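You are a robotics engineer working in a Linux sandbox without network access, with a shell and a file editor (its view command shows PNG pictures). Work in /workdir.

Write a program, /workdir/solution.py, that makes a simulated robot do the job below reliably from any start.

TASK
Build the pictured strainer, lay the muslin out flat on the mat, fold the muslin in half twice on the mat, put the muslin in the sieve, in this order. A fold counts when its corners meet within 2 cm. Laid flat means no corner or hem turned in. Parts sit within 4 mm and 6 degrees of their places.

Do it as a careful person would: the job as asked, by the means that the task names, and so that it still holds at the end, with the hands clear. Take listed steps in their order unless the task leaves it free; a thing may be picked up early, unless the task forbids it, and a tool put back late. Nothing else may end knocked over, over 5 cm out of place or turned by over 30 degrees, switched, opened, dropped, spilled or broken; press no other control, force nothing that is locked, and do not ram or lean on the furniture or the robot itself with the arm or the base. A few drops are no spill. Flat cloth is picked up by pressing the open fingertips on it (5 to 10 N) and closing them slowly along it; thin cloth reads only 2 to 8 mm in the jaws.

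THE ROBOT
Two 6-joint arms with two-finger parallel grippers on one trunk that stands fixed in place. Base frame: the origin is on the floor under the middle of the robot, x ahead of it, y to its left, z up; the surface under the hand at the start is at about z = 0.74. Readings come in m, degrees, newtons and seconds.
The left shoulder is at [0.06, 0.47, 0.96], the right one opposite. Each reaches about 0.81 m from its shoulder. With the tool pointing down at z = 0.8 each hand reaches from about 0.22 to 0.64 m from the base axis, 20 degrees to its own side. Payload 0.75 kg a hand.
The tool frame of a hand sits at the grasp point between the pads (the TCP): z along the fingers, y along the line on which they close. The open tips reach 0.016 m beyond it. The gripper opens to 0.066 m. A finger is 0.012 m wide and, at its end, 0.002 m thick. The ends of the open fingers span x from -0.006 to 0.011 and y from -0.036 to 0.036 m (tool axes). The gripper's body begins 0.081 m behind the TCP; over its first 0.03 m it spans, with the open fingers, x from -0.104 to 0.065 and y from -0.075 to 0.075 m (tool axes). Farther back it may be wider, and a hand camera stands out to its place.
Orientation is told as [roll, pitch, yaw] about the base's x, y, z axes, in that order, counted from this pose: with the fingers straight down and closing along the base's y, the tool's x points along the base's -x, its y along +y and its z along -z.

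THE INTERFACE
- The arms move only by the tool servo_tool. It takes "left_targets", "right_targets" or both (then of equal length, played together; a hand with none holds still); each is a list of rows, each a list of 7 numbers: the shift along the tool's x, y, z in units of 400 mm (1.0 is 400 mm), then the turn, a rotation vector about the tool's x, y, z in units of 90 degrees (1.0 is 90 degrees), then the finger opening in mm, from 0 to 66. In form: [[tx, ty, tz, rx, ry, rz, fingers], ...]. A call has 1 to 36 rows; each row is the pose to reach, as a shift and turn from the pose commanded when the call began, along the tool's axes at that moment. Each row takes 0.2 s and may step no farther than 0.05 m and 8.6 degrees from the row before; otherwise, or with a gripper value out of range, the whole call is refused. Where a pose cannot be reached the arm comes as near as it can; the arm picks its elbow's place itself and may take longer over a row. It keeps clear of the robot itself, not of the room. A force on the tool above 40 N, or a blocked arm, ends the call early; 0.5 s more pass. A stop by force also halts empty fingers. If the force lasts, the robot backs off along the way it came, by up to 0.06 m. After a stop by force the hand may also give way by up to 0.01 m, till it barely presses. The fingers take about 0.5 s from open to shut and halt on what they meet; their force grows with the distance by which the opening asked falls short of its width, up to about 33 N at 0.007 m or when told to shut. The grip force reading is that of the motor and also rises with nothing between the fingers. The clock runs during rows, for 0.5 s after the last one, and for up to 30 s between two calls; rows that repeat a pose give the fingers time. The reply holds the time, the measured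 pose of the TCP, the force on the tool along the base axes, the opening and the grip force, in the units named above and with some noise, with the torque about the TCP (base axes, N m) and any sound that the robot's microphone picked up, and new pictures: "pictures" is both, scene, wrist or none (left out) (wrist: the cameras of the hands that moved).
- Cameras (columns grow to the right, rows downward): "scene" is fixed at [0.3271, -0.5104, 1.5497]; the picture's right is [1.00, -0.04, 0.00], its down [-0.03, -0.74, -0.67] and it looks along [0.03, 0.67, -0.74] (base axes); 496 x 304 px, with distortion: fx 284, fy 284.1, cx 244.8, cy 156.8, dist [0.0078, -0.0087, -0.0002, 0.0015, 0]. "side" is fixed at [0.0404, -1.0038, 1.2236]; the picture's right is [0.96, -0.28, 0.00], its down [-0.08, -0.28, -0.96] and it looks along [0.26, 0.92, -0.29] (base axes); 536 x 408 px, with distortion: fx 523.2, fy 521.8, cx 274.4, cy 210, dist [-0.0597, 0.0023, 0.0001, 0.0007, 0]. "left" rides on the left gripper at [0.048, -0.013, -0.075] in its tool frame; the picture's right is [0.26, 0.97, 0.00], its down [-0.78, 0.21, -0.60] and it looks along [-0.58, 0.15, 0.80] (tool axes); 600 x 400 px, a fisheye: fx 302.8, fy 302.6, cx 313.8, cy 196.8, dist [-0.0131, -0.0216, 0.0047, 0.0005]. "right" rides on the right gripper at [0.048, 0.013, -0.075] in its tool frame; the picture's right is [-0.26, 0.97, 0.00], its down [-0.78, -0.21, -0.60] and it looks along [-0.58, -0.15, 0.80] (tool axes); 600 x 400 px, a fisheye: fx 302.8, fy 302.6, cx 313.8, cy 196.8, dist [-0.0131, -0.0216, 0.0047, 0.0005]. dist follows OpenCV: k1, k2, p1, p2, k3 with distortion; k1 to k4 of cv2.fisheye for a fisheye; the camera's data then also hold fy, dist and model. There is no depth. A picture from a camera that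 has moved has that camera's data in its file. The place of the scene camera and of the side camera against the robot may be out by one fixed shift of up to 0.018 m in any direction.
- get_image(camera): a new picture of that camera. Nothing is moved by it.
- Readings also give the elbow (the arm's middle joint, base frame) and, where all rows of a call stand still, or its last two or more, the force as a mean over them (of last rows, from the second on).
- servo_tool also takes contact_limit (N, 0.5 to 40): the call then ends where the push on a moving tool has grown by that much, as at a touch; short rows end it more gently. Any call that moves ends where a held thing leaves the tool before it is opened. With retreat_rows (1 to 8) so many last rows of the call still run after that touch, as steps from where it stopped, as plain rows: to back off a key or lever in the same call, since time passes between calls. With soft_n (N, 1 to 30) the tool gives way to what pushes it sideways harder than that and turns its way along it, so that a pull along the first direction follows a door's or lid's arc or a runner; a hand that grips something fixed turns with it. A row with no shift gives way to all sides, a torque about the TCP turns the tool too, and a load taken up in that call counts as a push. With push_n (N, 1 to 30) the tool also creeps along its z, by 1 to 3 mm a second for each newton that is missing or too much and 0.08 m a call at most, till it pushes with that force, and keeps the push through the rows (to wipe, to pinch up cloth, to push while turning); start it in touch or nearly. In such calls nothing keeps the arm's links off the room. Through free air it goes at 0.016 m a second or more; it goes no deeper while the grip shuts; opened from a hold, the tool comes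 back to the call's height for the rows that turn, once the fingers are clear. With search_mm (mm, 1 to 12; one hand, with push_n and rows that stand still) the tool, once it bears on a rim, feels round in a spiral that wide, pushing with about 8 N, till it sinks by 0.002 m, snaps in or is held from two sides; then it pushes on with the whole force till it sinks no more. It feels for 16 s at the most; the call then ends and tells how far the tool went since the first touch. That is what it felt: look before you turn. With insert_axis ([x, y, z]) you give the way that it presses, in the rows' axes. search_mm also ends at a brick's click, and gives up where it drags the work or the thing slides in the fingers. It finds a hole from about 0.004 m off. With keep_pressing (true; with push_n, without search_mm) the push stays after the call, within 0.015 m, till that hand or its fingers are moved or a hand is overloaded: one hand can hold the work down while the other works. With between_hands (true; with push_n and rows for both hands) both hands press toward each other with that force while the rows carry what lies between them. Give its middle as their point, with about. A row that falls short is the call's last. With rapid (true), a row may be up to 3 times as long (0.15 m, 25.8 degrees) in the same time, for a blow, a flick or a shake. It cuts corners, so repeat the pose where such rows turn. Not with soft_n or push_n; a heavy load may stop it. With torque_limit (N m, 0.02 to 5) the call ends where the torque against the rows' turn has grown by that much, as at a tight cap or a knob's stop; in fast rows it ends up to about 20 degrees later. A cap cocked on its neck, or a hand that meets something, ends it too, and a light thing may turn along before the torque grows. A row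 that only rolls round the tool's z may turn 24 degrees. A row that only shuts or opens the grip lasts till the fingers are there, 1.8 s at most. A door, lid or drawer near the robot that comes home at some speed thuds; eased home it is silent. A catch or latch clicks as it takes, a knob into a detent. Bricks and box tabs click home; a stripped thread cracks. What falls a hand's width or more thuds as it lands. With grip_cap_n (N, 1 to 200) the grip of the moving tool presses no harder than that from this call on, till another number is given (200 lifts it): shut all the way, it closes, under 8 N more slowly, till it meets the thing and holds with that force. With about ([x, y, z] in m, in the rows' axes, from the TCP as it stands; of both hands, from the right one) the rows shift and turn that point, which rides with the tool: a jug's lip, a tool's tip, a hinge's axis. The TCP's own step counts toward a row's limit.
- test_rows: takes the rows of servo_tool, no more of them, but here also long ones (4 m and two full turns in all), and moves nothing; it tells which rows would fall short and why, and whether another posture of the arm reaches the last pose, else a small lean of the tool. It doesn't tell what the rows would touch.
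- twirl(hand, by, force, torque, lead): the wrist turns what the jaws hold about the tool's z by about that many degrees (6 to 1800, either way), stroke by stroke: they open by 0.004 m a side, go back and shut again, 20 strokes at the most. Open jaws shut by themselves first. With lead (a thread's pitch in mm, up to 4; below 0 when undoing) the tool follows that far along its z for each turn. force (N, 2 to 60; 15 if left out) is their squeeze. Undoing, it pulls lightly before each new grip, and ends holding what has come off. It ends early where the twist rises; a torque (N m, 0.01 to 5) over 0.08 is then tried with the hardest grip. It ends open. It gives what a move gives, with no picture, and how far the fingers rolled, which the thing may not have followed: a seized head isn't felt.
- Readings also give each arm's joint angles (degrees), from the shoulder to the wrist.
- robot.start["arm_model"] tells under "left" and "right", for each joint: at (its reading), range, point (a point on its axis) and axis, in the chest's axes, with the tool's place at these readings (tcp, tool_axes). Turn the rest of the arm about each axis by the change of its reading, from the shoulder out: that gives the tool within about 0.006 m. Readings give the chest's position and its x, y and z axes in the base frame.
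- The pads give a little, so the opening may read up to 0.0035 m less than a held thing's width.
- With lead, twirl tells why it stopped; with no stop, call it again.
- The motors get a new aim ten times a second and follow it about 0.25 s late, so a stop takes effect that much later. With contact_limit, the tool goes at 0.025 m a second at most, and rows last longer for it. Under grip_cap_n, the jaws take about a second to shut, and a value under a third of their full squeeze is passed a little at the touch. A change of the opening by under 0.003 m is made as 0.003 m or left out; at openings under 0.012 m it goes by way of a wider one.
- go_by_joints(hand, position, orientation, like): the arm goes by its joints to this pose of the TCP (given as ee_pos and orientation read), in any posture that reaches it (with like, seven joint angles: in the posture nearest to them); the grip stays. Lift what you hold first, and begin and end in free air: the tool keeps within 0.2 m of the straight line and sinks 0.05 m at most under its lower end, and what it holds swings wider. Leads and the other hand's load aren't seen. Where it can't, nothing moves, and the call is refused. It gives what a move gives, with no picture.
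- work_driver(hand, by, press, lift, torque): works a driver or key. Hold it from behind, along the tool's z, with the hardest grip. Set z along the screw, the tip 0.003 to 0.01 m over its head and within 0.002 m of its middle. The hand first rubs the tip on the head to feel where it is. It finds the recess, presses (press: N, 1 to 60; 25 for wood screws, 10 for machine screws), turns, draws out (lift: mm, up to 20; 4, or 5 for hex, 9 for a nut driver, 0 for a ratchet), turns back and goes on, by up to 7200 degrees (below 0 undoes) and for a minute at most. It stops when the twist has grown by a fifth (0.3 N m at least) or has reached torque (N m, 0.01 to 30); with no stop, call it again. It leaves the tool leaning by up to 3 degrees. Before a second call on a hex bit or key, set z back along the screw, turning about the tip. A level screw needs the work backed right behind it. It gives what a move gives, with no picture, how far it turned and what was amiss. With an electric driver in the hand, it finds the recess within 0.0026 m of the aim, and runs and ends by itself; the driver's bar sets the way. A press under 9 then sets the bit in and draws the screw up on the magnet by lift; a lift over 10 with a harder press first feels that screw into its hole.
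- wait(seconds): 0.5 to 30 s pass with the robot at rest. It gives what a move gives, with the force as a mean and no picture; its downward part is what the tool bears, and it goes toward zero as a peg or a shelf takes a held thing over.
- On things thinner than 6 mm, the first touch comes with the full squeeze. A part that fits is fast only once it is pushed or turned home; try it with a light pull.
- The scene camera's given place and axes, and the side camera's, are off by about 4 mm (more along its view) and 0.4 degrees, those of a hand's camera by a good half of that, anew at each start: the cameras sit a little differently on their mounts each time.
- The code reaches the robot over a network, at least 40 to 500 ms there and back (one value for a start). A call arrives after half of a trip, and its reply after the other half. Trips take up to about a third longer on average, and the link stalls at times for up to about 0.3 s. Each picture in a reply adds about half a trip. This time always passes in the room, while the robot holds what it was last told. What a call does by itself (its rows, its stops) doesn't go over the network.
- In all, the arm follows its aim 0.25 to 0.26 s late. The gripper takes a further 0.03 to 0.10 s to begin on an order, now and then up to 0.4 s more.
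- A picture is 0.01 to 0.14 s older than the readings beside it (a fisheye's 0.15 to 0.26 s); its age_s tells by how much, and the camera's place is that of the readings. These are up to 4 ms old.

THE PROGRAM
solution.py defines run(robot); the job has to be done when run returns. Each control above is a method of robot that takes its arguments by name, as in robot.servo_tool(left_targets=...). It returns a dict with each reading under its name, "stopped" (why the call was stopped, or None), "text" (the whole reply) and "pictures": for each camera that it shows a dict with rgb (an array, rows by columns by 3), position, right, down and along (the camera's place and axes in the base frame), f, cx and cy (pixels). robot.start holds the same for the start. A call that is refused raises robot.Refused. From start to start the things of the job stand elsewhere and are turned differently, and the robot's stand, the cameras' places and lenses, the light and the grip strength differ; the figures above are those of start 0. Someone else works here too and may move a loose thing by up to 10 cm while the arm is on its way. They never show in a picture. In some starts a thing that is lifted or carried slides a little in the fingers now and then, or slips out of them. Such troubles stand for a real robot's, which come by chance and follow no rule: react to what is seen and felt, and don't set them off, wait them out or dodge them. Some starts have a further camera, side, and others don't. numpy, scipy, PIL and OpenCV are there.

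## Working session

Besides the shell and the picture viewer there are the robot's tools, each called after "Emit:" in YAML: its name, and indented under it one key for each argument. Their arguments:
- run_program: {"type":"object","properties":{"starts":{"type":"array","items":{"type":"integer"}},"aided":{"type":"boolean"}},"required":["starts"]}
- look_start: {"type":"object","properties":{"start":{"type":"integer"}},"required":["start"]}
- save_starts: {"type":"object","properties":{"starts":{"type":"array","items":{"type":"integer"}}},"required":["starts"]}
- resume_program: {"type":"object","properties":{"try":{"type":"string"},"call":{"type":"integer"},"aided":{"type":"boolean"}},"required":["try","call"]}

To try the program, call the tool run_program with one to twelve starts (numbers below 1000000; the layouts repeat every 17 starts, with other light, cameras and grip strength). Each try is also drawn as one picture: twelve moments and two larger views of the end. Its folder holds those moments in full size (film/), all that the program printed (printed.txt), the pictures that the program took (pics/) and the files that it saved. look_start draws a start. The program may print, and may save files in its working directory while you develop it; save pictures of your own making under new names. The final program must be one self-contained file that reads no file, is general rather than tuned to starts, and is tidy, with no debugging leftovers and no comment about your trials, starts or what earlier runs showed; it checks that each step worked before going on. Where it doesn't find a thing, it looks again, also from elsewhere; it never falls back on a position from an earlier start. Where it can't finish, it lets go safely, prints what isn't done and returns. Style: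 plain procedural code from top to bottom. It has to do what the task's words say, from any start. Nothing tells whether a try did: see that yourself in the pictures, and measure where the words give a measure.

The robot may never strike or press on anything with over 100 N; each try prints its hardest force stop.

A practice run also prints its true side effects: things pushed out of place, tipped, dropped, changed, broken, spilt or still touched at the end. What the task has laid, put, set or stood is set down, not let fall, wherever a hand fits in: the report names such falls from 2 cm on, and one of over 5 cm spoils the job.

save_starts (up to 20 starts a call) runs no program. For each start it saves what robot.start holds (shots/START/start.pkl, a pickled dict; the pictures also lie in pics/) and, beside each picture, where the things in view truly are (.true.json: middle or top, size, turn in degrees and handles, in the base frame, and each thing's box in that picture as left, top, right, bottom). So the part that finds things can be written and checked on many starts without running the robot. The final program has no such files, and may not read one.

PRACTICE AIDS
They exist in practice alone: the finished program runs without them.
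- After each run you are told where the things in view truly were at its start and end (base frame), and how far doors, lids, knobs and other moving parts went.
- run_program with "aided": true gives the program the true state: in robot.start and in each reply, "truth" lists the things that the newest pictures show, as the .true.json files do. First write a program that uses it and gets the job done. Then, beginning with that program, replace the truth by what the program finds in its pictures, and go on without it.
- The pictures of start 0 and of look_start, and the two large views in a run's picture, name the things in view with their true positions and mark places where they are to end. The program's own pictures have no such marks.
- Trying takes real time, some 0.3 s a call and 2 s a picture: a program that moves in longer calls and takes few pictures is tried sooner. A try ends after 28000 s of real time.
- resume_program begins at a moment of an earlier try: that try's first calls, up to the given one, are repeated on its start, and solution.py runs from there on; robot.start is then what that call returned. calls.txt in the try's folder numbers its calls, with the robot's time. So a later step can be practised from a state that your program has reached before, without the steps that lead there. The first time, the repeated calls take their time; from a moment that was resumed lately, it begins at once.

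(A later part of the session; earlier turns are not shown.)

```bash
cd /workdir && python3 k1.py carry; echo; python3 k1.py turn | tail -40
```

```text
040 34 #### tab 36 low 5.0 tilt  -6 pitch  -0 yaw    8 pz  2.1 sz  1.5 op 2.9 L2z  1 ( -4   8  9) (  1   6  9) (-15   8  9) 
040 36 #### tab 36 low 5.0 tilt  -7 pitch   0 yaw    3 pz -4.0 sz -4.5 op 3.3 L2z  1 (  2  11 12) (  5   2 16) (-18  14  8) 
040 39 #### tab 36 low 5.0 tilt  -7 pitch  -0 yaw   -1 pz  2.4 sz  1.5 op 2.3 L2z 10 (-11  14  3) (-16  -1 11) (-41  10 14) 
040 40 ..## tab 36 low 5.0 tilt  -7 pitch -15 yaw  -86 pz  2.8 sz  2.3 op 2.4 L2z  1 ( -0   7  1) (  2   5 12) ( -5  13  5) 
040 42 #### tab 36 low 5.0 tilt  -7 pitch  -5 yaw  -83 pz  1.3 sz  0.7 op 3.1 L2z  5 ( -2  10  2) ( -8   5  3) (-23   6  9) 
040 43 #### tab 36 low 5.0 tilt  -6 pitch  15 yaw   -9 pz  1.4 sz  0.8 op 3.5 L2z  2 ( -3   7  6) (  6  -2  3) (-16  -1  7) 
040 50 .### tab 36 low 5.0 tilt  -6 pitch  -0 yaw    5 pz  1.4 sz  1.2 op 2.2 L2z  1 ( -0   6  5) ( -2   9  6) (-22  10 17) 
040 50 #### tab 50 low 6.0 tilt  -2 pitch   0 yaw   -0 pz -0.3 sz  0.7 op 3.2 L2z  1 ( -3  -1 13) ( -3   5 23) (-31  10 22) 
041 52 .### tab 38 low 4.6 tilt  -2 pitch  15 yaw    2 pz -0.2 sz  0.2 op 2.7 L2z  1 (  7  -5  4) (  7   3 10) ( 11  -6  8) 
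041 52 .### tab 46 low 4.6 tilt  -2 pitch  15 yaw    0 pz -0.6 sz -0.2 op 2.7 L2z  2 (  4 -10  8) (  3   5 18) ( 10  -4 15) 
041 52 .### tab 50 low 4.6 tilt  -1 pitch  15 yaw    2 pz -1.3 sz  0.1 op 2.7 L2z  1 (  7  -7  3) (  6   9 13) ( 12   1  9) 
041 53 ..## tab 38 low 4.6 tilt  -6 pitch  -9 yaw  -84 pz  0.7 sz  1.2 op 1.8 L2z  1 (-20  14  1) (  6   6  2) (-16  19  1) 
041 53 #### tab 46 low 4.6 tilt  -5 pitch -15 yaw  -88 pz  0.5 sz  1.2 op 2.8 L2z  2 ( -4  22  3) (  9  10  1) (-12  29  3) 
041 55 #### tab 38 low 4.6 tilt  -6 pitch -20 yaw  -81 pz -0.7 sz -0.5 op 2.9 L2z  0 ( -0  10  3) ( -2   3  4) ( -1  17 15) 
041 57 .### tab 38 low 4.6 tilt  -6 pitch  10 yaw    2 pz -1.3 sz  0.9 op 3.2 L2z  1 (  5  -8  8) ( -6   4  3) ( -9   4  5) 
041 59 #### tab 38 low 4.6 tilt  -5 pitch   5 yaw    8 pz  0.6 sz  0.5 op 3.6 L2z  1 ( -1   1  4) (  5  -4  1) (  5 -10  4) 
041 60 #### tab 38 low 4.6 tilt  -6 pitch -30 yaw  -96 pz  1.9 sz  1.5 op 3.3 L2z  3 ( -3  10  4) (  6   2  1) (-13  20  6) 
041 61 .### tab 38 low 4.6 tilt  -5 pitch  15 yaw    6 pz  0.7 sz  0.5 op 2.9 L2z  1 ( -2   2  1) (  4 -10  5) (-13  -3  6) 
041 61 #### tab 46 low 4.6 tilt  -5 pitch -10 yaw   11 pz  1.5 sz  0.9 op 3.0 L2z  1 ( -7  -3  2) (  4   5 16) (-17  11  2) 
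041 62 ..## tab 38 low 4.6 tilt  -6 pitch  -0 yaw   -2 pz  1.2 sz  1.7 op 2.5 L2z  1 ( -3  -0  4) ( 13  -1  1) (-17  18  1) 
042 63 .### tab 38 low 4.2 tilt  -5 pitch   0 yaw    1 pz  3.0 sz  2.5 op 1.9 L2z  1 ( 15  -0  1) (  3   1  9) ( 10 -15  5) 
042 63 #### tab 46 low 4.2 tilt  -4 pitch   0 yaw    1 pz  2.8 sz  2.8 op 2.9 L2z  1 ( 15  -0  1) (  0  -6 12) (  1 -21  8) 
042 64 .### tab 38 low 4.2 tilt  -5 pitch  -0 yaw   -1 pz  1.1 sz  1.0 op 2.6 L2z  1 (  5  -2  0) (  2   6  5) ( 11 -17  4) 
042 64 .### tab 46 low 4.2 tilt  -4 pitch  -0 yaw   11 pz  1.2 sz  1.1 op 2.3 L2z  1 ( -8  -2  2) ( -2  20  2) ( -1   6  2) 
042 65 ..## tab 38 low 4.2 tilt  -5 pitch  -0 yaw   -1 pz  1.5 sz  1.6 op 2.4 L2z  3 ( 12  -3  3) ( 19  -6  7) ( 21 -16 18) 
042 66 #### tab 38 low 4.2 tilt  -5 pitch  -0 yaw   -1 pz  1.1 sz  0.8 op 3.9 L2z  2 (  8   1  1) (-15  -4  2) (-13  -0 13) 
042 67 #### tab 38 low 4.2 tilt  -5 pitch   0 yaw    5 pz  0.8 sz  0.6 op 4.1 L2z  3 ( -3 -26  4) (-40  -8  3) ( 12 -12 10) 
042 69 .### tab 38 low 4.2 tilt  -5 pitch  -0 yaw    6 pz  1.1 sz  1.1 op 2.5 L2z  2 (-14  -5  2) (  2  -3  1) (  5  -9  5) 
042 69 .### tab 46 low 4.2 tilt  -4 pitch  -0 yaw    8 pz  0.8 sz  0.9 op 2.2 L2z  1 (-16  -4  2) (  4   0  1) ( -3  -5  7) 
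042 70 #### tab 38 low 4.2 tilt  -5 pitch  -0 yaw    7 pz  1.1 sz  1.5 op 2.6 L2z  2 (  7  -1  2) (  8  -4  2) ( 10 -10  7) 
042 71 .### tab 38 low 4.2 tilt  -5 pitch  -0 yaw    7 pz  1.0 sz  1.2 op 3.4 L2z  1 (  2   3  6) ( -8  -2  4) ( -9  -4 11) 
042 71 #### tab 46 low 4.2 tilt  -4 pitch   0 yaw    6 pz  1.2 sz  1.1 op 3.1 L2z  1 (  1  -2  5) (  3   5  8) (  4   3 16) 
042 73 .### tab 38 low 4.2 tilt  -5 pitch  -0 yaw   -4 pz  1.6 sz  1.5 op 3.1 L2z  1 ( -4 -16  3) (  7  -0  8) ( 13 -17  7) 
042 73 .### tab 46 low 4.2 tilt  -4 pitch   0 yaw    1 pz  1.7 sz  1.9 op 2.7 L2z  1 ( -7 -19  2) ( 12   6  1) ( 14   3  1) 
043 75 ..## tab 40 low 4.2 tilt  -5 pitch  -0 yaw  -39 pz  1.2 sz  0.8 op 9.7 L2z  1 ( -3   2  4) (  9   6  1) (  9   3  8) 
043 76 ..## tab 40 low 4.2 tilt  -5 pitch   0 yaw  -34 pz  1.6 sz  5.1 op 1.8 L2z  1 (  2   3  1) (  1   7  2) (  5  -2  2) 
043 76 #### tab 48 low 4.2 tilt  -4 pitch  -0 yaw  -32 pz  1.7 sz  1.9 op 2.7 L2z  1 (  1  -2  1) (-12  10  1) (-12   1  3) 
043 77 #### tab 40 low 4.2 tilt  -5 pitch  -1 yaw  -43 pz -0.2 sz  1.6 op 7.0 L2z  1 (-20 -21  4) (  6   3  7) ( -4  -3  3) 
043 78 ..## tab 40 low 4.2 tilt  -5 pitch   0 yaw  -36 pz  1.6 sz  1.3 op 2.6 L2z  1 ( -8   1  1) (  6   2  9) (  3   5 19) 
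043 78 ..## tab 48 low 4.2 tilt  -4 pitch  -1 yaw  -35 pz  1.4 sz  0.9 op 2.2 L2z  1 ( -1   2  1) ( 40  -2  4) ( 25  13 12) 
043 79 #### tab 40 low 4.2 tilt  -5 pitch   0 yaw  -34 pz  1.9 sz  2.9 op 3.1 L2z  2 (  1   8  1) (  4   7  9) (  6  -0  8) 
043 80 ..## tab 40 low 4.2 tilt  -5 pitch  -0 yaw  -40 pz  1.3 sz  1.5 op 6.5 L2z  1 ( -7   3  1) (  6  10  9) ( -2  -3  9) 
043 80 #### tab 48 low 4.2 tilt  -4 pitch   0 yaw  -41 pz  1.1 sz  0.3 op 6.5 L2z  1 ( -6   4  7) (-11   9 15) (-12  -3 13) 
043 81 .### tab 40 low 4.2 tilt  -5 pitch  -0 yaw  -37 pz  1.0 sz  1.0 op 4.6 L2z  1 (  7   1  3) (  1   2  7) ( -6  -1  4) 
043 81 #### tab 48 low 4.2 tilt  -4 pitch   0 yaw  -39 pz  1.0 sz  0.9 op 9.7 L2z  3 (-11   1  6) (-10   3 11) ( -9   2 17) 
043 82 #### tab 40 low 4.2 tilt  -5 pitch  -0 yaw  -39 pz  1.2 sz  1.2 op 4.6 L2z  1 (-12   6  3) (  1   6  7) ( -7  10  3) 
043 83 .### tab 40 low 4.2 tilt  -5 pitch  -0 yaw  -38 pz  1.5 sz  1.8 op 2.8 L2z  0 (  3  -0  1) (  6   2  2) ( -3   2  4) 
043 83 .### tab 48 low 4.2 tilt  -4 pitch  -1 yaw  -35 pz  1.6 sz  1.5 op 2.4 L2z  1 (  4   0  2) ( -7   7  2) (-16   6  4) 
043 83 .### tab 34 low 4.2 tilt  -6 pitch  -0 yaw  -33 pz  1.7 sz  1.4 op 6.3 L2z  1 (  2   4  1) (-14  11  1) (-22   9  3) 
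043 84 ..## tab 40 low 4.2 tilt  -5 pitch  -1 yaw  -44 pz  1.4 sz  1.4 op 8.5 L2z  1 (  1   1  1) (  4  13  5) (  5   9 12) 
043 84 ..## tab 48 low 4.2 tilt  -4 pitch   0 yaw  -45 pz  1.2 sz  1.2 op 3.2 L2z  1 (  3   4  2) ( 13  15  5) ( 18  16 10) 
043 84 ..## tab 34 low 4.2 tilt  -6 pitch   0 yaw  -44 pz  1.3 sz  0.8 op 3.0 L2z  0 ( 20   6  1) ( 32  14  3) ( 36  19  7) 
043 85 ..## tab 40 low 4.2 tilt  -5 pitch  -0 yaw  -41 pz  1.7 sz  6.0 op 2.0 L2z  1 (  2  -6  2) ( 13   5  2) (  9   4  3) 
043 85 #### tab 48 low 4.2 tilt  -4 pitch   0 yaw  -43 pz  1.8 sz  2.3 op 4.4 L2z  4 (  1  -4  4) (  1  -3 15) (  4  -5 15) 
043 86 #### tab 40 low 4.2 tilt  -5 pitch  -0 yaw  -37 pz  1.5 sz  0.9 op 3.3 L2z  1 ( -8   0  3) (  6   5  1) (-13   0 27) 

041 55 ..## tab 33 low 2.8 tilt   3 pitch  -5 yaw  -43 pz -0.4 sz -0.3 op 2.0 L2z  1 (  2  -4 12) (  0   0  4) lifted d ( 11 -14)
041 55 ..## tab 36 low 2.8 tilt   3 pitch  -5 yaw  -43 pz -0.4 sz -0.9 op 2.2 L2z  1 (  5   2 15) (  0   0  7) lifted d ( 39  -1)
041 56 ..## tab 27 low 2.8 tilt   5 pitch -25 yaw  -37 pz  1.2 sz  1.1 op 2.5 L2z  1 (  3   8  9) (  0   0  1) lifted d ( 50  24)
041 56 ..## tab 33 low 2.8 tilt   3 pitch -20 yaw  -36 pz  1.3 sz  1.0 op 3.4 L2z  1 ( -1  13 13) (  0   0  1) lifted d ( 39  23)
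041 56 ..## tab 36 low 2.8 tilt   3 pitch -20 yaw  -36 pz  1.2 sz  0.9 op 2.7 L2z  1 (  8  16 17) (  0   0  1) lifted d ( 44  11)
041 57 ..## tab 27 low 2.8 tilt   4 pitch  -0 yaw  -42 pz  1.0 sz  7.1 op 1.8 L2z  1 (  2   8  6) (  0   0  3) lifted d (  3  10)
041 59 ..## tab 27 low 2.8 tilt   5 pitch   0 yaw  -40 pz  1.2 sz  1.2 op 2.0 L2z  1 (  8   3 11) (  0   0  7) lifted d ( 12  10)
041 60 ..## tab 27 low 2.8 tilt   4 pitch  -6 yaw  -47 pz  1.1 sz  2.3 op 5.6 L2z  7 ( -1 -14 16) (  0   0  5) lifted d ( 18 -21)
041 61 ..## tab 27 low 2.8 tilt   4 pitch  -5 yaw  -39 pz  1.0 sz  0.7 op 1.6 L2z  1 (  4   1  7) (  0   0  7) lifted d (  2   4)
041 62 ..## tab 27 low 2.8 tilt   4 pitch   0 yaw  -48 pz  0.9 sz  0.5 op 3.2 L2z  1 (  2   6  7) (  0   0  6) lifted d ( 13  -2)
042 63 ..## tab 27 low 2.7 tilt   4 pitch  -0 yaw  -41 pz -0.2 sz  2.5 op 1.9 L2z  1 (  7  16  2) (  0   0  1) lifted d (  8  21)
042 64 ..#. tab 27 low 2.7 tilt   5 pitch  -5 yaw  -44 pz  1.0 sz  1.0 op 5.0 L2z  1 (  5  20  5) (  0   0  7) lifted d ( 48  19)
042 64 ..## tab 33 low 2.7 tilt   3 pitch  -5 yaw  -44 pz  0.8 sz  0.5 op 2.6 L2z  1 (  0  21  8) (  0   0  7) lifted d ( 21  28)
042 65 ..## tab 27 low 2.7 tilt   5 pitch  -5 yaw  -41 pz -0.4 sz -0.5 op 2.1 L2z  6 ( 12   5  4) (  0   0  1) lifted d ( 22   2)
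042 66 ..## tab 27 low 2.7 tilt   4 pitch  -0 yaw  -45 pz -0.2 sz  0.3 op 1.6 L2z  2 ( 14   6 12) (  0   0  1) lifted d ( 18  13)
042 67 ..## tab 27 low 2.7 tilt   4 pitch  -5 yaw  -40 pz  0.4 sz  0.1 op 1.4 L2z  8 ( 27   4  7) (  0   0  4) lifted d ( 32   7)
042 68 ..#. tab 27 low 2.7 tilt   5 pitch  -5 yaw  -43 pz -0.4 sz  1.3 op 1.4 L2z  1 (  9   7  1) (  0   0  1) lifted d ( 53   3)
042 68 ..#. tab 33 low 2.7 tilt   3 pitch  -5 yaw  -43 pz -0.1 sz  0.3 op 2.2 L2z  1 (  5  14  1) (  0   0  1) lifted d ( 37   1)
042 68 ..#. tab 36 low 2.7 tilt   3 pitch  -5 yaw  -43 pz -0.2 sz  0.2 op 1.9 L2z  1 ( -6  10  1) (  0   0  1) lifted d ( 29  -1)
042 69 ..#. tab 27 low 2.7 tilt   4 pitch  -5 yaw  -39 pz -0.3 sz -0.3 op 1.4 L2z  4 (  6   5 14) (  0   0  5) lifted d ( 68   4)
042 69 ..## tab 33 low 2.7 tilt   4 pitch  -5 yaw  -39 pz -0.5 sz -0.3 op 1.4 L2z  4 (  3   6 17) (  0   0  7) lifted d ( 16  -1)
042 70 ..## tab 27 low 2.7 tilt   4 pitch  -6 yaw  -38 pz  0.3 sz  0.4 op 2.1 L2z  6 ( 10   1 13) (  0   0  8) lifted d ( 17  -7)
042 71 ..## tab 27 low 2.7 tilt   4 pitch -11 yaw  -37 pz -1.6 sz  2.5 op 2.2 L2z  1 (  9   5 11) (  0   0  1) lifted d ( 21  -6)
042 72 ..## tab 33 low 2.7 tilt   4 pitch   0 yaw  -38 pz  0.7 sz  0.2 op 2.2 L2z  7 (  3   2  4) (  0   0  1) lifted d ( 21  14)
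042 73 ..## tab 27 low 2.7 tilt   4 pitch  -0 yaw  -44 pz  0.3 sz  6.2 op 2.0 L2z  1 (  7  10  9) (  0   0  9) lifted d (  7  10)
043 75 ..## tab 27 low 2.7 tilt   4 pitch  -0 yaw  -39 pz  1.0 sz  2.4 op 3.4 L2z  1 (  2  -3  8) (  0   0  1) lifted d ( 26   4)
043 76 ..## tab 27 low 2.7 tilt   4 pitch  -0 yaw  -39 pz  2.4 sz  8.9 op 2.0 L2z  1 (  1   9  9) (  0   0 12) lifted d ( 10   8)
043 77 ..## tab 27 low 2.7 tilt   4 pitch  -0 yaw  -43 pz -0.5 sz  1.3 op 3.2 L2z  1 (  7  12  1) (  0   0  7) lifted d ( -8   4)
043 78 ..#. tab 27 low 2.7 tilt  -4 pitch   0 yaw -220 pz  1.5 sz  6.6 op 1.6 L2z  1 (  0   2  4) (  0   0  1) lifted d ( 60   4)
043 78 ..## tab 33 low 2.7 tilt   4 pitch   0 yaw  -40 pz  1.2 sz  2.1 op 2.3 L2z  1 (  3  -1  4) (  0   0  1) lifted d (  7   4)
043 79 ..## tab 27 low 2.7 tilt   5 pitch  -5 yaw  -37 pz  0.5 sz  2.7 op 1.8 L2z  8 (  9  -2 11) (  0   0  1) lifted d ( 13   6)
043 80 ..#. tab 27 low 2.7 tilt   4 pitch  -0 yaw  -40 pz -2.5 sz -2.4 op 3.0 L2z  1 (  3   2  2) (  0   0  1) lifted d ( 43  -4)
043 80 ..#. tab 33 low 2.7 tilt   4 pitch   0 yaw  -41 pz -2.6 sz -2.0 op 4.7 L2z  1 (  0   4  1) (  0   0  2) lifted d ( 58   7)
043 80 ..## tab 36 low 2.7 tilt   4 pitch   1 yaw  -42 pz -2.5 sz -0.4 op 4.5 L2z  1 (  3   9  1) (  0   0  2) lifted d ( 21  20)
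043 81 ..## tab 27 low 2.7 tilt   4 pitch  -6 yaw  -38 pz  0.8 sz  6.1 op 1.9 L2z  2 ( 11   3  2) (  0   0  4) lifted d (  2  -2)
043 82 ..## tab 27 low 2.7 tilt   5 pitch  -5 yaw  -42 pz -0.7 sz  2.9 op 1.9 L2z  1 (  9  -9  2) (  0   0  8) lifted d (  9  -3)
043 83 ..## tab 27 low 2.7 tilt   4 pitch  -6 yaw  -38 pz  0.1 sz -0.2 op 3.8 L2z  1 (  4   2  9) (  0   0  9) lifted d (  8   4)
043 84 ..## tab 27 low 2.7 tilt   4 pitch   0 yaw  -47 pz  0.5 sz  3.5 op 4.1 L2z  1 (  5  -4  3) (  0   0  1) lifted d ( 12   5)
043 85 ..## tab 27 low 2.7 tilt   4 pitch  -0 yaw  -41 pz -0.5 sz  0.5 op 1.8 L2z  9 (  7   5  6) (  0   0  6) lifted d (  0   0)
043 86 ..## tab 27 low 2.7 tilt   4 pitch  -0 yaw  -42 pz -0.4 sz  0.1 op 3.3 L2z 11 (  9  -1 11) (  0   0  1) lifted d ( 34   8)
```

```bash
cd /workdir && cat src/20_arm.py
```

```text
# ---------------------------------------------------------------- arms

JOINTS = [0, 1, 3, 4, 5, 6]
OPEN = 66.0
STIFFNESS = np.degrees([4.2, 4.2, 3.8, 2.2, 2.2, 2.2])


def chain(arm, q):
    """The tool's pose at the joint angles q, and its Jacobian."""
    T, points, axes = np.eye(4), [], []
    for axis, point, turn in zip(arm["axes"], arm["points"], q - arm["at"]):
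        points.append(apply(T, point))
        axes.append(T[:3, :3] @ axis)
        R = rot(axis * turn)
        T = T @ pose(R, point - R @ point)
    T = T @ arm["tool"]
    return T, np.c_[np.cross(axes, T[:3, 3] - np.array(points)), axes].T


def solve_joints(arm, T, q):
    """Joint angles near q that put the tool at T, or None."""
    for _ in range(40):
        now, J = chain(arm, q)
        miss = np.r_[T[:3, 3] - now[:3, 3], rotvec(T[:3, :3] @ now[:3, :3].T)]
        if np.abs(miss).max() < 2e-6:
            return q
        step = np.linalg.solve(J.T @ J + 1e-7 * np.eye(6), J.T @ miss)
        q = q + step * min(1.0, 0.3 / np.abs(step).max())
        q[2] = max(q[2], np.radians(13.0))
    return None


def fresh_joints(arm, T):
    """Joint angles for T with the elbow up and the wrist bent down, or None."""
    side = SIDES[arm["hand"]]
    way = bearing(apply(T, [0, 0, -0.2]) - arm["points"][1])
    roll = wrap(np.arctan2(-T[0, 1], T[1, 1]) - way)
    return solve_joints(arm, T, np.array([-side * way, 0.3, 1.3, 0.0, 1.3, side * roll]))


def reachable(arm, T):
    q = fresh_joints(arm, T)
    return (q is not None and q[2] > np.radians(30.0) and q[4] > np.radians(15.0)
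            and bool(np.all((q > arm["range"][:, 0] + 0.1) & (q < arm["range"][:, 1] - 0.1))))


def within_reach(arm, T):
    """T, drawn toward the shoulder if the arm is too short for it."""
    span = apply(T, [0, 0, -0.2]) - arm["points"][1]
    return shifted(T, -unit(span) * max(np.linalg.norm(span) - 0.598, 0.0))


def new_arm(start, hand):
    model, chest = start["arm_model"][hand], np.array(start["chest position"])
    axes = rot(rotvec(np.array(model["tool_axes"]).T @ DOWN)) @ DOWN
    return {"hand": hand, "at": np.radians(model["at"])[JOINTS], "range": np.radians(model["range"])[JOINTS],
            "axes": unit(np.array(model["axis"])[JOINTS]), "points": np.array(model["point"])[JOINTS] + chest,
            "tool": pose(axes, np.array(model["tcp"]) + chest),
            "trim": np.zeros((2, 6)), "load": 0.0, "grip": OPEN, "lost_aim": True}


def take_readings(w, reply):
    w["reply"] = reply
    for hand in HANDS:
        arm = w[hand]
        roll, pitch, yaw = np.radians(reply[hand + "_orientation"])
        arm["read"] = pose(tool_axes(yaw, pitch, roll), reply[hand + "_ee_pos"])
        coarse = np.radians(reply[hand + "_joint angles"])[JOINTS]
        fine = solve_joints(arm, arm["read"], coarse)
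        arm["q"] = fine if fine is not None and np.abs(fine - coarse).max() < 0.02 else coarse
        arm["opening"] = reply[hand + "_opening"]
        arm["force"] = np.array(reply.get(hand + "_mean force", reply[hand + "_wrist_force"]))


def arm_errors(w, hand, state=None):
    """What the filter holds of an arm: its joints' errors, its camera mount's error, and its height error."""
    own = (w["state"] if state is None else state)[13 * HANDS.index(hand):]
    return own[:6], own[6:12], own[12]


def tool(w, hand, q=None, state=None):
    """Where the tool truly is at these joint readings."""
    joints, _, height = arm_errors(w, hand, state)
    return raised(chain(w[hand], (w[hand]["q"] if q is None else q) + joints)[0], height)


def readings_for(w, hand, T, near):
    """The joint readings at which the tool truly is at T."""
    joints, _, height = arm_errors(w, hand)
    q = solve_joints(w[hand], within_reach(w[hand], raised(T, -height)), near + joints)
    if q is None:
        raise GiveUp("the %s arm cannot reach %s" % (hand, np.round(T[:3, 3], 2)))
    return q - joints


def reset_aim(w, hand):
    """Stay in place by an absolute command, after which the arm's aim is known again."""
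    arm = w[hand]
    q = arm["q"] - softness(arm, arm["q"])[0]
    aim = chain(arm, q)[0]
    R = aim[:3, :3] @ DOWN
    angles = np.degrees([np.arctan2(R[2, 1], R[2, 2]), -np.arcsin(R[2, 0]), np.arctan2(R[1, 0], R[0, 0])])
    try:
        take_readings(w, w["robot"].go_by_joints(hand=hand, position=aim[:3, 3].tolist(), orientation=angles.tolist(),
                                                 like=np.insert(np.degrees(q), 2, 0.0).tolist()))
    except w["robot"].Refused:
        return
    arm["aim"], arm["lost_aim"] = aim, False


def regain_aims(w, hands):
    for hand in hands:
        if w[hand]["lost_aim"]:
            reset_aim(w, hand)


def play(w, aims, grips, **options):
    """Send each hand's list of aims and openings; tell whether they all ran."""
    count = len(next(iter(aims.values())))
    for first in range(0, count, 36):
        rows = {}
        for hand in aims:
            steps = [to6(inv(w[hand]["aim"]) @ T) for T in aims[hand][first:first + 36]]
            rows[hand + "_targets"] = [[*map(float, v[:3] / 0.4), *map(float, v[3:] / (np.pi / 2)), float(g)]
                                       for v, g in zip(steps, grips[hand][first:])]
        shown = options.get("pictures", "none") if first + 36 >= count else "none"
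        reply = w["robot"].servo_tool(**rows, **{**options, "pictures": shown})
        take_readings(w, reply)
        for hand in aims:
            arm = w[hand]
            arm["aim"], arm["grip"] = aims[hand][:first + 36][-1], grips[hand][:first + 36][-1]
            if reply["stopped"] or "push_n" in options or hand + " hand out of reach" in reply["text"]:
                arm["aim"], arm["lost_aim"] = arm["read"], True
            if reply["stopped"]:
                arm["grip"] = grips[hand][0]
        if reply["stopped"]:
            return False
    return True


def split_turn(arm, T):
    """A tool's lean as a rotation vector, and its yaw counted from the way that the arm reaches out."""
    lean = lean_of(-T[:3, 2])
    R, way = rot(-lean) @ T[:3, :3], bearing(apply(T, [0, 0, -0.2]) - arm["points"][1])
    return np.r_[lean[:2], way + wrap(np.arctan2(-R[0, 1], R[1, 1]) - way)]


def turn_between(arm, A, B):
    return np.linalg.norm(split_turn(arm, B) - split_turn(arm, A))


def swung(arm, A, B, share):
    """A pose on the way from A to B, turning the way round that the wrist allows."""
    turn = split_turn(arm, A) * (1 - share) + split_turn(arm, B) * share
    return pose(rot([turn[0], turn[1], 0.0]) @ tool_axes(turn[2]), A[:3, 3] + (B[:3, 3] - A[:3, 3]) * share)


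def lay_path(w, starts, goals, step):
    """Cut the straight lines through each hand's goals into rows, the same number for all hands."""
    paths = {hand: [starts[hand]] for hand in goals}
    for leg in range(len(next(iter(goals.values())))):
        ends = {hand: (paths[hand][-1], goals[hand][leg]) for hand in goals}
        count = max(max(np.linalg.norm(B[:3, 3] - A[:3, 3]) / step, turn_between(w[hand], A, B) / min(0.125, step * 6))
                    for hand, (A, B) in ends.items())
        count = max(int(np.ceil(count)), 1)
        for hand, (A, B) in ends.items():
            paths[hand] += [swung(w[hand], A, B, k / count) for k in range(1, count + 1)]
    for path in paths.values():
        path.insert(-1, between(path[-2], path[-1], 0.7))
    return paths


def softness(arm, q):
    """How far each joint sags under gravity, and how far it trails its aim because of friction."""
    shoulder, elbow, wrist = -chain(arm, q)[1][2, [1, 2, 4]]
    torque = 19.1 * shoulder - 7.6 * elbow - 7.2 * wrist + arm["load"] * shoulder
    sag = np.array([0.0, 0.1 + 0.19 * torque, 0.25, 0.0, 0.05, 0.0])
    drag = np.array([0.12, 0.48 + 0.096 * abs(torque), 0.46, 0.08, 0.26, 0.11])
    return np.radians(sag), np.radians(drag)


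def lead_friction(w, hand, path, force):
    """Aims that make the joints follow the path in spite of their friction, and the ways they turn last."""
    arm = w[hand]
    q, slack, way, angles, ways = arm["q"], arm["q"], np.zeros(6), [], []
    for T in path:
        q = readings_for(w, hand, T, q)
        moving = np.abs(q - slack) > 0.001
        way = np.where(moving, np.sign(q - slack), way)
        slack = np.where(moving, q - way * 0.001, slack)
        angles.append(q)
        ways.append(way)
    ways[0] = ways[1]
    aims = []
    for q, turning in zip(angles + [angles[-1]] * 2, ways + [way, 0 * way]):
        sag, drag = softness(arm, q)
        trim = arm["trim"].mean(0) + turning * (arm["trim"][1] - arm["trim"][0]) / 2
        push = force @ chain(arm, q)[1][:3] / STIFFNESS
        aims.append(chain(arm, q - sag + turning * drag + trim + push)[0])
    return aims, angles[-1], way


def pressing_aim(arm, q, force):
    """The aim that makes the tool, when it rests on something at the joint readings q, bear down with this force."""
    sag, drag = softness(arm, q)
    torques = -force * chain(arm, q)[1][2]
    return chain(arm, q - sag + torques / STIFFNESS + 0.5 * drag * (np.arange(6) == 1))[0]


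def within_row_limits(w, aims):
    """Put in extra rows wherever a step is too long for one."""
    out = {hand: [w[hand]["aim"]] for hand in aims}
    for row in range(len(next(iter(aims.values())))):
        sizes = [to6(inv(out[hand][-1]) @ aims[hand][row]) for hand in aims]
        count = 1 + int(max(max(np.linalg.norm(v[:3]) / 0.048, np.linalg.norm(v[3:]) / 0.145) for v in sizes))
        for hand in aims:
            last = out[hand][-1]
            out[hand] += [between(last, aims[hand][row], k / count) for k in range(1, count + 1)]
    return {hand: rows[1:] for hand, rows in out.items()}


def move_hands(w, goals, step=0.035, grip=None, learn=False, forces=None, **options):
    """Move the tools along straight lines through their goals; tell whether the move ran to its end.

    `grip` is one opening, or each hand's openings in the last rows; `forces` is what each hand exerts on the way."""
    paths = lay_path(w, {hand: tool(w, hand) for hand in goals}, goals, step)
    plans = {hand: lead_friction(w, hand, paths[hand], forces[hand] if forces else np.zeros(3)) for hand in goals}
    aims = within_row_limits(w, {hand: plans[hand][0] for hand in goals})
    lasts = grip if isinstance(grip, dict) else {hand: [w[hand]["grip"] if grip is None else grip] for hand in goals}
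    grips = {hand: ([lasts[hand][0]] * len(aims[hand]) + lasts[hand])[-len(aims[hand]):] for hand in goals}
    done = play(w, aims, grips, **options)
    for hand, (_, wanted, way) in plans.items():
        arm = w[hand]
        if done and learn and not arm["lost_aim"]:
            limit = 0.6 * softness(arm, wanted)[1] + 0.001
            arm["trim"] = np.clip(arm["trim"] + 0.5 * (wanted - arm["q"]) * np.array([way < 0, way > 0]), -limit, limit)
    return done


def move(w, hand, *goals, **options):
    return move_hands(w, {hand: list(goals)}, **options)


def miss_of(w, hand, goal, point=(0, 0, 0)):
    """How far a point that rides with the tool is from its goal."""
    return apply(tool(w, hand), point) - apply(goal, point)


def settle(w, hand, goal, tolerance=0.001, point=(0, 0, 0), tries=4, **options):
    """Creep to the goal in free air until the readings agree with it."""
    for _ in range(tries):
        miss = miss_of(w, hand, goal, point)
        if np.linalg.norm(miss * [1, 1, 0.5]) < tolerance:
            return True
        move(w, hand, goal, step=0.008, learn=True, **options)
    return False


def set_grips(w, hands, opening, **options):
    """Change the opening while the arms stand still."""
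    return play(w, {hand: [w[hand]["aim"]] * 2 for hand in hands}, dict.fromkeys(hands, [opening] * 2), **options)
```

```bash
cd /workdir && for k in 75 76 78 80 81 83 84 85 79 82 86; do echo == $k; sed -n '/FOLDED/,$p' runs/043_start$k/log.txt | grep -E "F2 (seen|pinched|lifted|end|hanging|down|laid)|pressed|shut|\] lifted|AGAIN" | sed '/AGAIN/q' | sed -e 's/^\[ *[0-9]* *\([0-9]*\)\.[0-9]\]//' -e 's/  */ /g' | grep -v "F2 hanging" | cut -c1-120 | head -${N:-12}; done
```

```text
== 75
 F2 seen L2 6 -9 1 | U2 -3 2 4 | U1 9 6 1 | L1 9 3 8 | spread 13 planar 13
 pressed left (-0.008, 0.04, 0.04, 0.0042) [0.1486 0.3316 1.2025] [ 2.9 -2.6 9.1] [ -4. 3. -39.]
 shut left 0.0097 [3.9234 7.0251 0.7809] [1.1 2.4 4.7]
 lifted [0.0093]
 F2 pinched L2 0 -9 1 | U2 1 2 8 | U1 -7 -3 35 | L1 -13 -3 52 | spread 53 planar 15
 F2 lifted L2 0 -9 1 | U2 2 1 8 | U1 -47 -4 75 | L1 -57 -4 92 | spread 107 planar 58
 F2 seen L2 1 -8 1 | U2 4 2 4 | U1 21 9 1 | L1 28 6 11 | spread 30 planar 28
 AGAIN
== 76
 F2 seen L2 -2 -1 1 | U2 2 3 1 | U1 1 7 2 | L1 5 -2 2 | spread 10 planar 10
 pressed left (-0.008, 0.04, 0.04, 0.0042) [0.9546 0.1332 1.6025] [ 2.4 -2.7 4.7] [ -4. 3. -34.]
 shut left 0.0018 [4.5716 1.3216 5.0613] [2.8 0.2 8.6]
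 lifted [0.0018]
 F2 pinched L2 -5 -2 1 | U2 -2 -2 2 | U1 -14 3 27 | L1 -18 -19 29 | spread 38 planar 26
 F2 lifted L2 -5 -2 1 | U2 -1 -2 2 | U1 -58 -0 71 | L1 -58 -22 70 | spread 93 planar 62
 F2 seen L2 -5 -2 1 | U2 1 -2 1 | U1 -12 10 1 | L1 -12 1 3 | spread 17 planar 17
 pressed left (-0.008, 0.048, 0.048, 0.0042) [ 2.1265 -0.6978 1.6761] [ 1.3 -0.9 7.8] [ -4. 2. -32.]
 shut left 0.0027 [ 9.5386 10.2142 1.9422] [4.2 5.5 7. ]
 lifted [0.0027]
 F2 pinched L2 -43 -22 23 | U2 -6 4 35 | U1 -16 27 42 | L1 -6 17 38 | spread 37 planar 31
 F2 lifted L2 -83 -31 64 | U2 -9 8 74 | U1 -15 29 79 | L1 -10 22 79 | spread 36 planar 33
== 78
 F2 seen L2 6 -4 1 | U2 -8 1 1 | U1 6 2 9 | L1 3 5 19 | spread 22 planar 14
 pressed left (-0.008, 0.04, 0.04, 0.0042) [0.6683 0.0923 1.5689] [ 3.5 -3.9 10.8] [ -4. 3. -36.]
 shut left 0.0026 [7.8949 8.2284 1.3257] [4.9 2. 9.4]
 lifted [0.0024]
 F2 pinched L2 -0 -6 1 | U2 -6 -1 2 | U1 -8 1 30 | L1 -36 4 48 | spread 59 planar 36
 F2 lifted L2 -0 -6 1 | U2 -3 1 3 | U1 -53 -1 69 | L1 -78 -1 85 | spread 115 planar 78
 F2 seen L2 1 -5 1 | U2 -1 2 1 | U1 40 -2 4 | L1 25 13 12 | spread 41 planar 41
 pressed left (-0.008, 0.048, 0.048, 0.0042) [0.6151 0.35 1.3588] [ 1.8 -1.8 8.2] [ -4. 2. -35.]
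 shut left 0.0022 [ 8.3615 10.2411 0.9204] [4.8 2.5 9.3]
 lifted [0.0022]
 F2 pinched L2 -1 -6 1 | U2 -3 0 2 | U1 -2 -10 38 | L1 -12 11 53 | spread 54 planar 24
 F2 lifted L2 -1 -6 1 | U2 -3 0 2 | U1 -42 -15 80 | L1 -54 6 95 | spread 109 planar 54
== 80
 F2 seen L2 5 3 1 | U2 -7 3 1 | U1 6 10 9 | L1 -2 -3 9 | spread 16 planar 15
 pressed left (-0.008, 0.04, 0.04, 0.0042) [-0.0703 1.5602 1.2684] [-0.2 0.4 12.2] [ -4. 3. -40.]
 shut left 0.0065 [4.3216 4.5479 1.5278] [3. 0.1 5. ]
 lifted [0.002]
 F2 pinched L2 1 2 1 | U2 -9 3 12 | U1 -29 4 39 | L1 -23 -4 38 | spread 48 planar 29
 F2 lifted L2 1 2 1 | U2 -8 3 12 | U1 -73 3 75 | L1 -75 -7 76 | spread 106 planar 75
 F2 seen L2 1 2 1 | U2 -6 4 7 | U1 -11 9 15 | L1 -12 -3 13 | spread 20 planar 14
 pressed left (-0.008, 0.048, 0.048, 0.0042) [ 0.8453 -0.2033 1.1366] [ 3. -1.5 9.1] [ -3. 3. -41.]
 shut left 0.0065 [2.3223 4.7663 0.2526] [1.2 1. 1.9]
 lifted [0.0037]
 F2 pinched L2 -34 -14 38 | U2 -11 15 42 | U1 -21 24 47 | L1 -23 13 46 | spread 33 planar 32
 F2 lifted L2 -75 -15 82 | U2 -12 15 84 | U1 -22 25 88 | L1 -27 12 86 | spread 34 planar 33
== 81
 F2 seen L2 1 -1 1 | U2 7 1 3 | U1 1 2 7 | L1 -6 -1 4 | spread 13 planar 13
 pressed left (-0.008, 0.04, 0.04, 0.0042) [-0.8206 0.0068 1.0413] [ 0.7 -1. 7.9] [ -4. 3. -37.]
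 shut left 0.0046 [ 9.7561 10.5841 1.0257] [3.8 6.1 9.5]
 lifted [0.0029]
 F2 pinched L2 -1 -2 4 | U2 -25 1 35 | U1 -29 4 35 | L1 -30 1 38 | spread 45 planar 30
 F2 lifted L2 -1 -2 4 | U2 -64 -1 77 | U1 -69 3 76 | L1 -70 0 79 | spread 102 planar 70
 F2 seen L2 -1 -2 3 | U2 -11 1 6 | U1 -10 3 11 | L1 -9 2 17 | spread 17 planar 11
 pressed left (-0.008, 0.048, 0.048, 0.0042) [ 0.3209 -0.0155 1.0159] [ 1.8 -2.1 11.3] [ -3. 3. -39.]
 shut left 0.0097 [12.8981 13.0778 0.9318] [ 7.8 4.2 10. ]
 lifted [0.0049]
 F2 pinched L2 -34 -7 25 | U2 -2 1 23 | U1 2 3 33 | L1 6 -1 42 | spread 21 planar 9
 F2 lifted L2 -79 -3 70 | U2 -2 -0 66 | U1 5 0 77 | L1 9 -5 86 | spread 23 planar 12
== 83
 F2 seen L2 3 -2 0 | U2 3 -0 1 | U1 6 2 2 | L1 -3 2 4 | spread 9 planar 9
 pressed left (-0.008, 0.04, 0.04, 0.0042) [1.1854 0.3161 1.4555] [ 4. -2. 11.2] [ -4. 3. -38.]
 shut left 0.0028 [4.18 3.461 1.8489] [ 5.5 -1.5 6.8]
 lifted [0.0028]
 F2 pinched L2 -3 -10 7 | U2 -16 -1 39 | U1 -16 3 40 | L1 -24 2 39 | spread 40 planar 24
 F2 lifted L2 -2 -10 4 | U2 -64 4 75 | U1 -59 3 82 | L1 -70 4 78 | spread 102 planar 70
 F2 seen L2 -2 -3 1 | U2 4 0 2 | U1 -7 7 2 | L1 -16 6 4 | spread 20 planar 20
 pressed left (-0.008, 0.048, 0.048, 0.0042) [ 0.7421 -0.1641 1.574 ] [ 2.2 -1.6 11. ] [ -4. 2. -35.]
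 shut left 0.0024 [2.0749 3.5472 1.4665] [-0.4 2.4 3.5]
 lifted [0.0024]
 F2 pinched L2 -14 -6 1 | U2 -20 1 39 | U1 -25 6 37 | L1 -31 5 33 | spread 45 planar 32
 F2 lifted L2 -14 -6 1 | U2 -64 -0 79 | U1 -66 4 78 | L1 -71 6 71 | spread 102 planar 72
== 84
 F2 seen L2 9 -11 1 | U2 1 1 1 | U1 4 13 5 | L1 5 9 12 | spread 15 planar 13
 pressed left (-0.008, 0.04, 0.04, 0.0042) [-0.01 -0.1042 1.4206] [ 3.7 -2.5 10.3] [ -4. 3. -44.]
 shut left 0.0085 [3.3398 4.8121 1.4409] [-1.7 3.8 3.1]
 lifted [0.008]
 F2 pinched L2 -1 -15 1 | U2 -17 1 30 | U1 -15 2 44 | L1 -30 6 55 | spread 62 planar 31
 F2 lifted L2 -1 -14 1 | U2 -2 4 8 | U1 -59 0 85 | L1 -73 4 92 | spread 117 planar 73
 F2 seen L2 -0 -14 1 | U2 3 4 2 | U1 13 15 5 | L1 18 16 10 | spread 26 planar 24
 pressed left (-0.008, 0.048, 0.048, 0.0042) [ 0.6083 -0.1102 1.1794] [ 6.4 -4.2 11.3] [ -3. 3. -45.]
 shut left 0.0032 [1.5128 4.3978 1.2317] [-1.7 1.2 4. ]
 lifted [0.0021]
 F2 pinched L2 -1 -13 1 | U2 -2 3 5 | U1 -9 4 36 | L1 -7 6 40 | spread 40 planar 9
 F2 lifted L2 -1 -13 1 | U2 -2 3 5 | U1 -50 4 75 | L1 -49 6 81 | spread 94 planar 50
== 85
 F2 seen L2 -1 -4 1 | U2 2 -6 2 | U1 13 5 2 | L1 9 4 3 | spread 15 planar 15
 pressed left (-0.008, 0.04, 0.04, 0.0042) [0.2839 0.4865 1.7376] [ 2.8 -2.7 7.5] [ -4. 3. -41.]
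 shut left 0.002 [4.5079 0.116 5.9871] [ 3.7 -1.2 3.8]
 lifted [0.002]
 F2 pinched L2 -6 -6 7 | U2 -0 -4 10 | U1 -2 1 30 | L1 -1 -14 39 | spread 35 planar 15
 F2 lifted L2 -6 -6 7 | U2 -1 -3 10 | U1 -40 1 73 | L1 -41 -16 82 | spread 87 planar 44
 F2 seen L2 -6 -5 4 | U2 1 -4 4 | U1 1 -3 15 | L1 4 -5 15 | spread 13 planar 6
 pressed left (-0.008, 0.048, 0.048, 0.0042) [ 0.9565 -0.2825 1.7769] [ 1.9 -1.8 5.7] [ -3. 3. -43.]
 shut left 0.0044 [4.441 8.3254 2.2952] [2.2 1.8 3.4]
 lifted [0.0034]
 F2 pinched L2 -29 -15 29 | U2 -4 -0 32 | U1 -2 5 39 | L1 3 -0 41 | spread 12 planar 7
 F2 lifted L2 -73 -13 72 | U2 -1 -2 74 | U1 1 3 81 | L1 6 -2 82 | spread 12 planar 7
== 79
 F2 seen L2 -7 1 2 | U2 1 8 1 | U1 4 7 9 | L1 6 -0 8 | spread 12 planar 10
 pressed left (-0.008, 0.04, 0.04, 0.0042) [1.4113 0.1166 1.9295] [ 0.5 -0.1 1.8] [ -4. 3. -34.]
 shut left 0.0031 [7.8452 4.9642 2.9123] [6.5 0.4 6.2]
 lifted [0.003]
 F2 pinched L2 -24 -10 29 | U2 -1 2 36 | U1 -2 -4 40 | L1 -1 -5 41 | spread 13 planar 6
 F2 lifted L2 -61 -13 69 | U2 0 3 70 | U1 -8 1 79 | L1 -6 -2 80 | spread 13 planar 9
 F2 down L2 68 253135 | U2 1 1138 | U1 -3 -2142 | L1 -0 -3143 | spread 8 planar 5
 F2 laid L2 73 268123 | U2 -6 6124 | U1 2 4124 | L1 9 -1125 | spread 16 planar 16
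 F2 end L2 73 268122 | U2 -6 6123 | U1 4 5124 | L1 10 -0123 | spread 17 planar 17
== 82
 F2 seen L2 7 -5 1 | U2 -12 6 3 | U1 1 6 7 | L1 -7 10 3 | spread 13 planar 13
 pressed left (-0.008, 0.04, 0.04, 0.0042) [0.6644 1.0624 1.1841] [-0.6 -1. 11.7] [ -4. 3. -39.]
 shut left 0.0046 [5.3496 5.2539 1.1556] [-1.2 2.5 2.4]
 lifted [0.0027]
 F2 pinched L2 -14 -21 22 | U2 -11 11 42 | U1 -9 8 51 | L1 -5 17 46 | spread 31 planar 17
 F2 lifted L2 -51 -25 63 | U2 -19 12 80 | U1 -20 9 90 | L1 -14 19 87 | spread 35 planar 24
 F2 down L2 85 268124 | U2 -15 5140 | U1 -14 -3152 | L1 -13 7151 | spread 31 planar 16
 F2 laid L2 88 290119 | U2 -10 3126 | U1 0 1135 | L1 -5 7127 | spread 16 planar 11
 F2 end L2 88 293120 | U2 -9 -1121 | U1 3 -2127 | L1 -4 4121 | spread 13 planar 12
== 86
 F2 seen L2 2 1 1 | U2 -8 0 3 | U1 6 5 1 | L1 -13 0 27 | spread 33 planar 20
 pressed left (-0.008, 0.04, 0.04, 0.0042) [ 0.4112 -0.4173 1.5056] [ 0.7 -0.9 5.4] [ -4. 3. -37.]
 shut left 0.0033 [7.8314 6.2389 0.8631] [ 8.3 -0.2 6.9]
 lifted [0.0033]
 F2 pinched L2 -27 -15 39 | U2 0 3 39 | U1 10 -2 32 | L1 -18 10 56 | spread 38 planar 30
 F2 lifted L2 -67 -17 79 | U2 1 2 79 | U1 11 -5 75 | L1 -21 8 94 | spread 39 planar 34
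 F2 down L2 76 238140 | U2 -1 1140 | U1 11 3135 | L1 -22 -7156 | spread 40 planar 34
 F2 laid L2 80 255128 | U2 -2 -1128 | U1 5 7121 | L1 -4 -9155 | spread 38 planar 18
 F2 end L2 82 257120 | U2 -2 -1121 | U1 7 6120 | L1 -5 6143 | spread 26 planar 12
```

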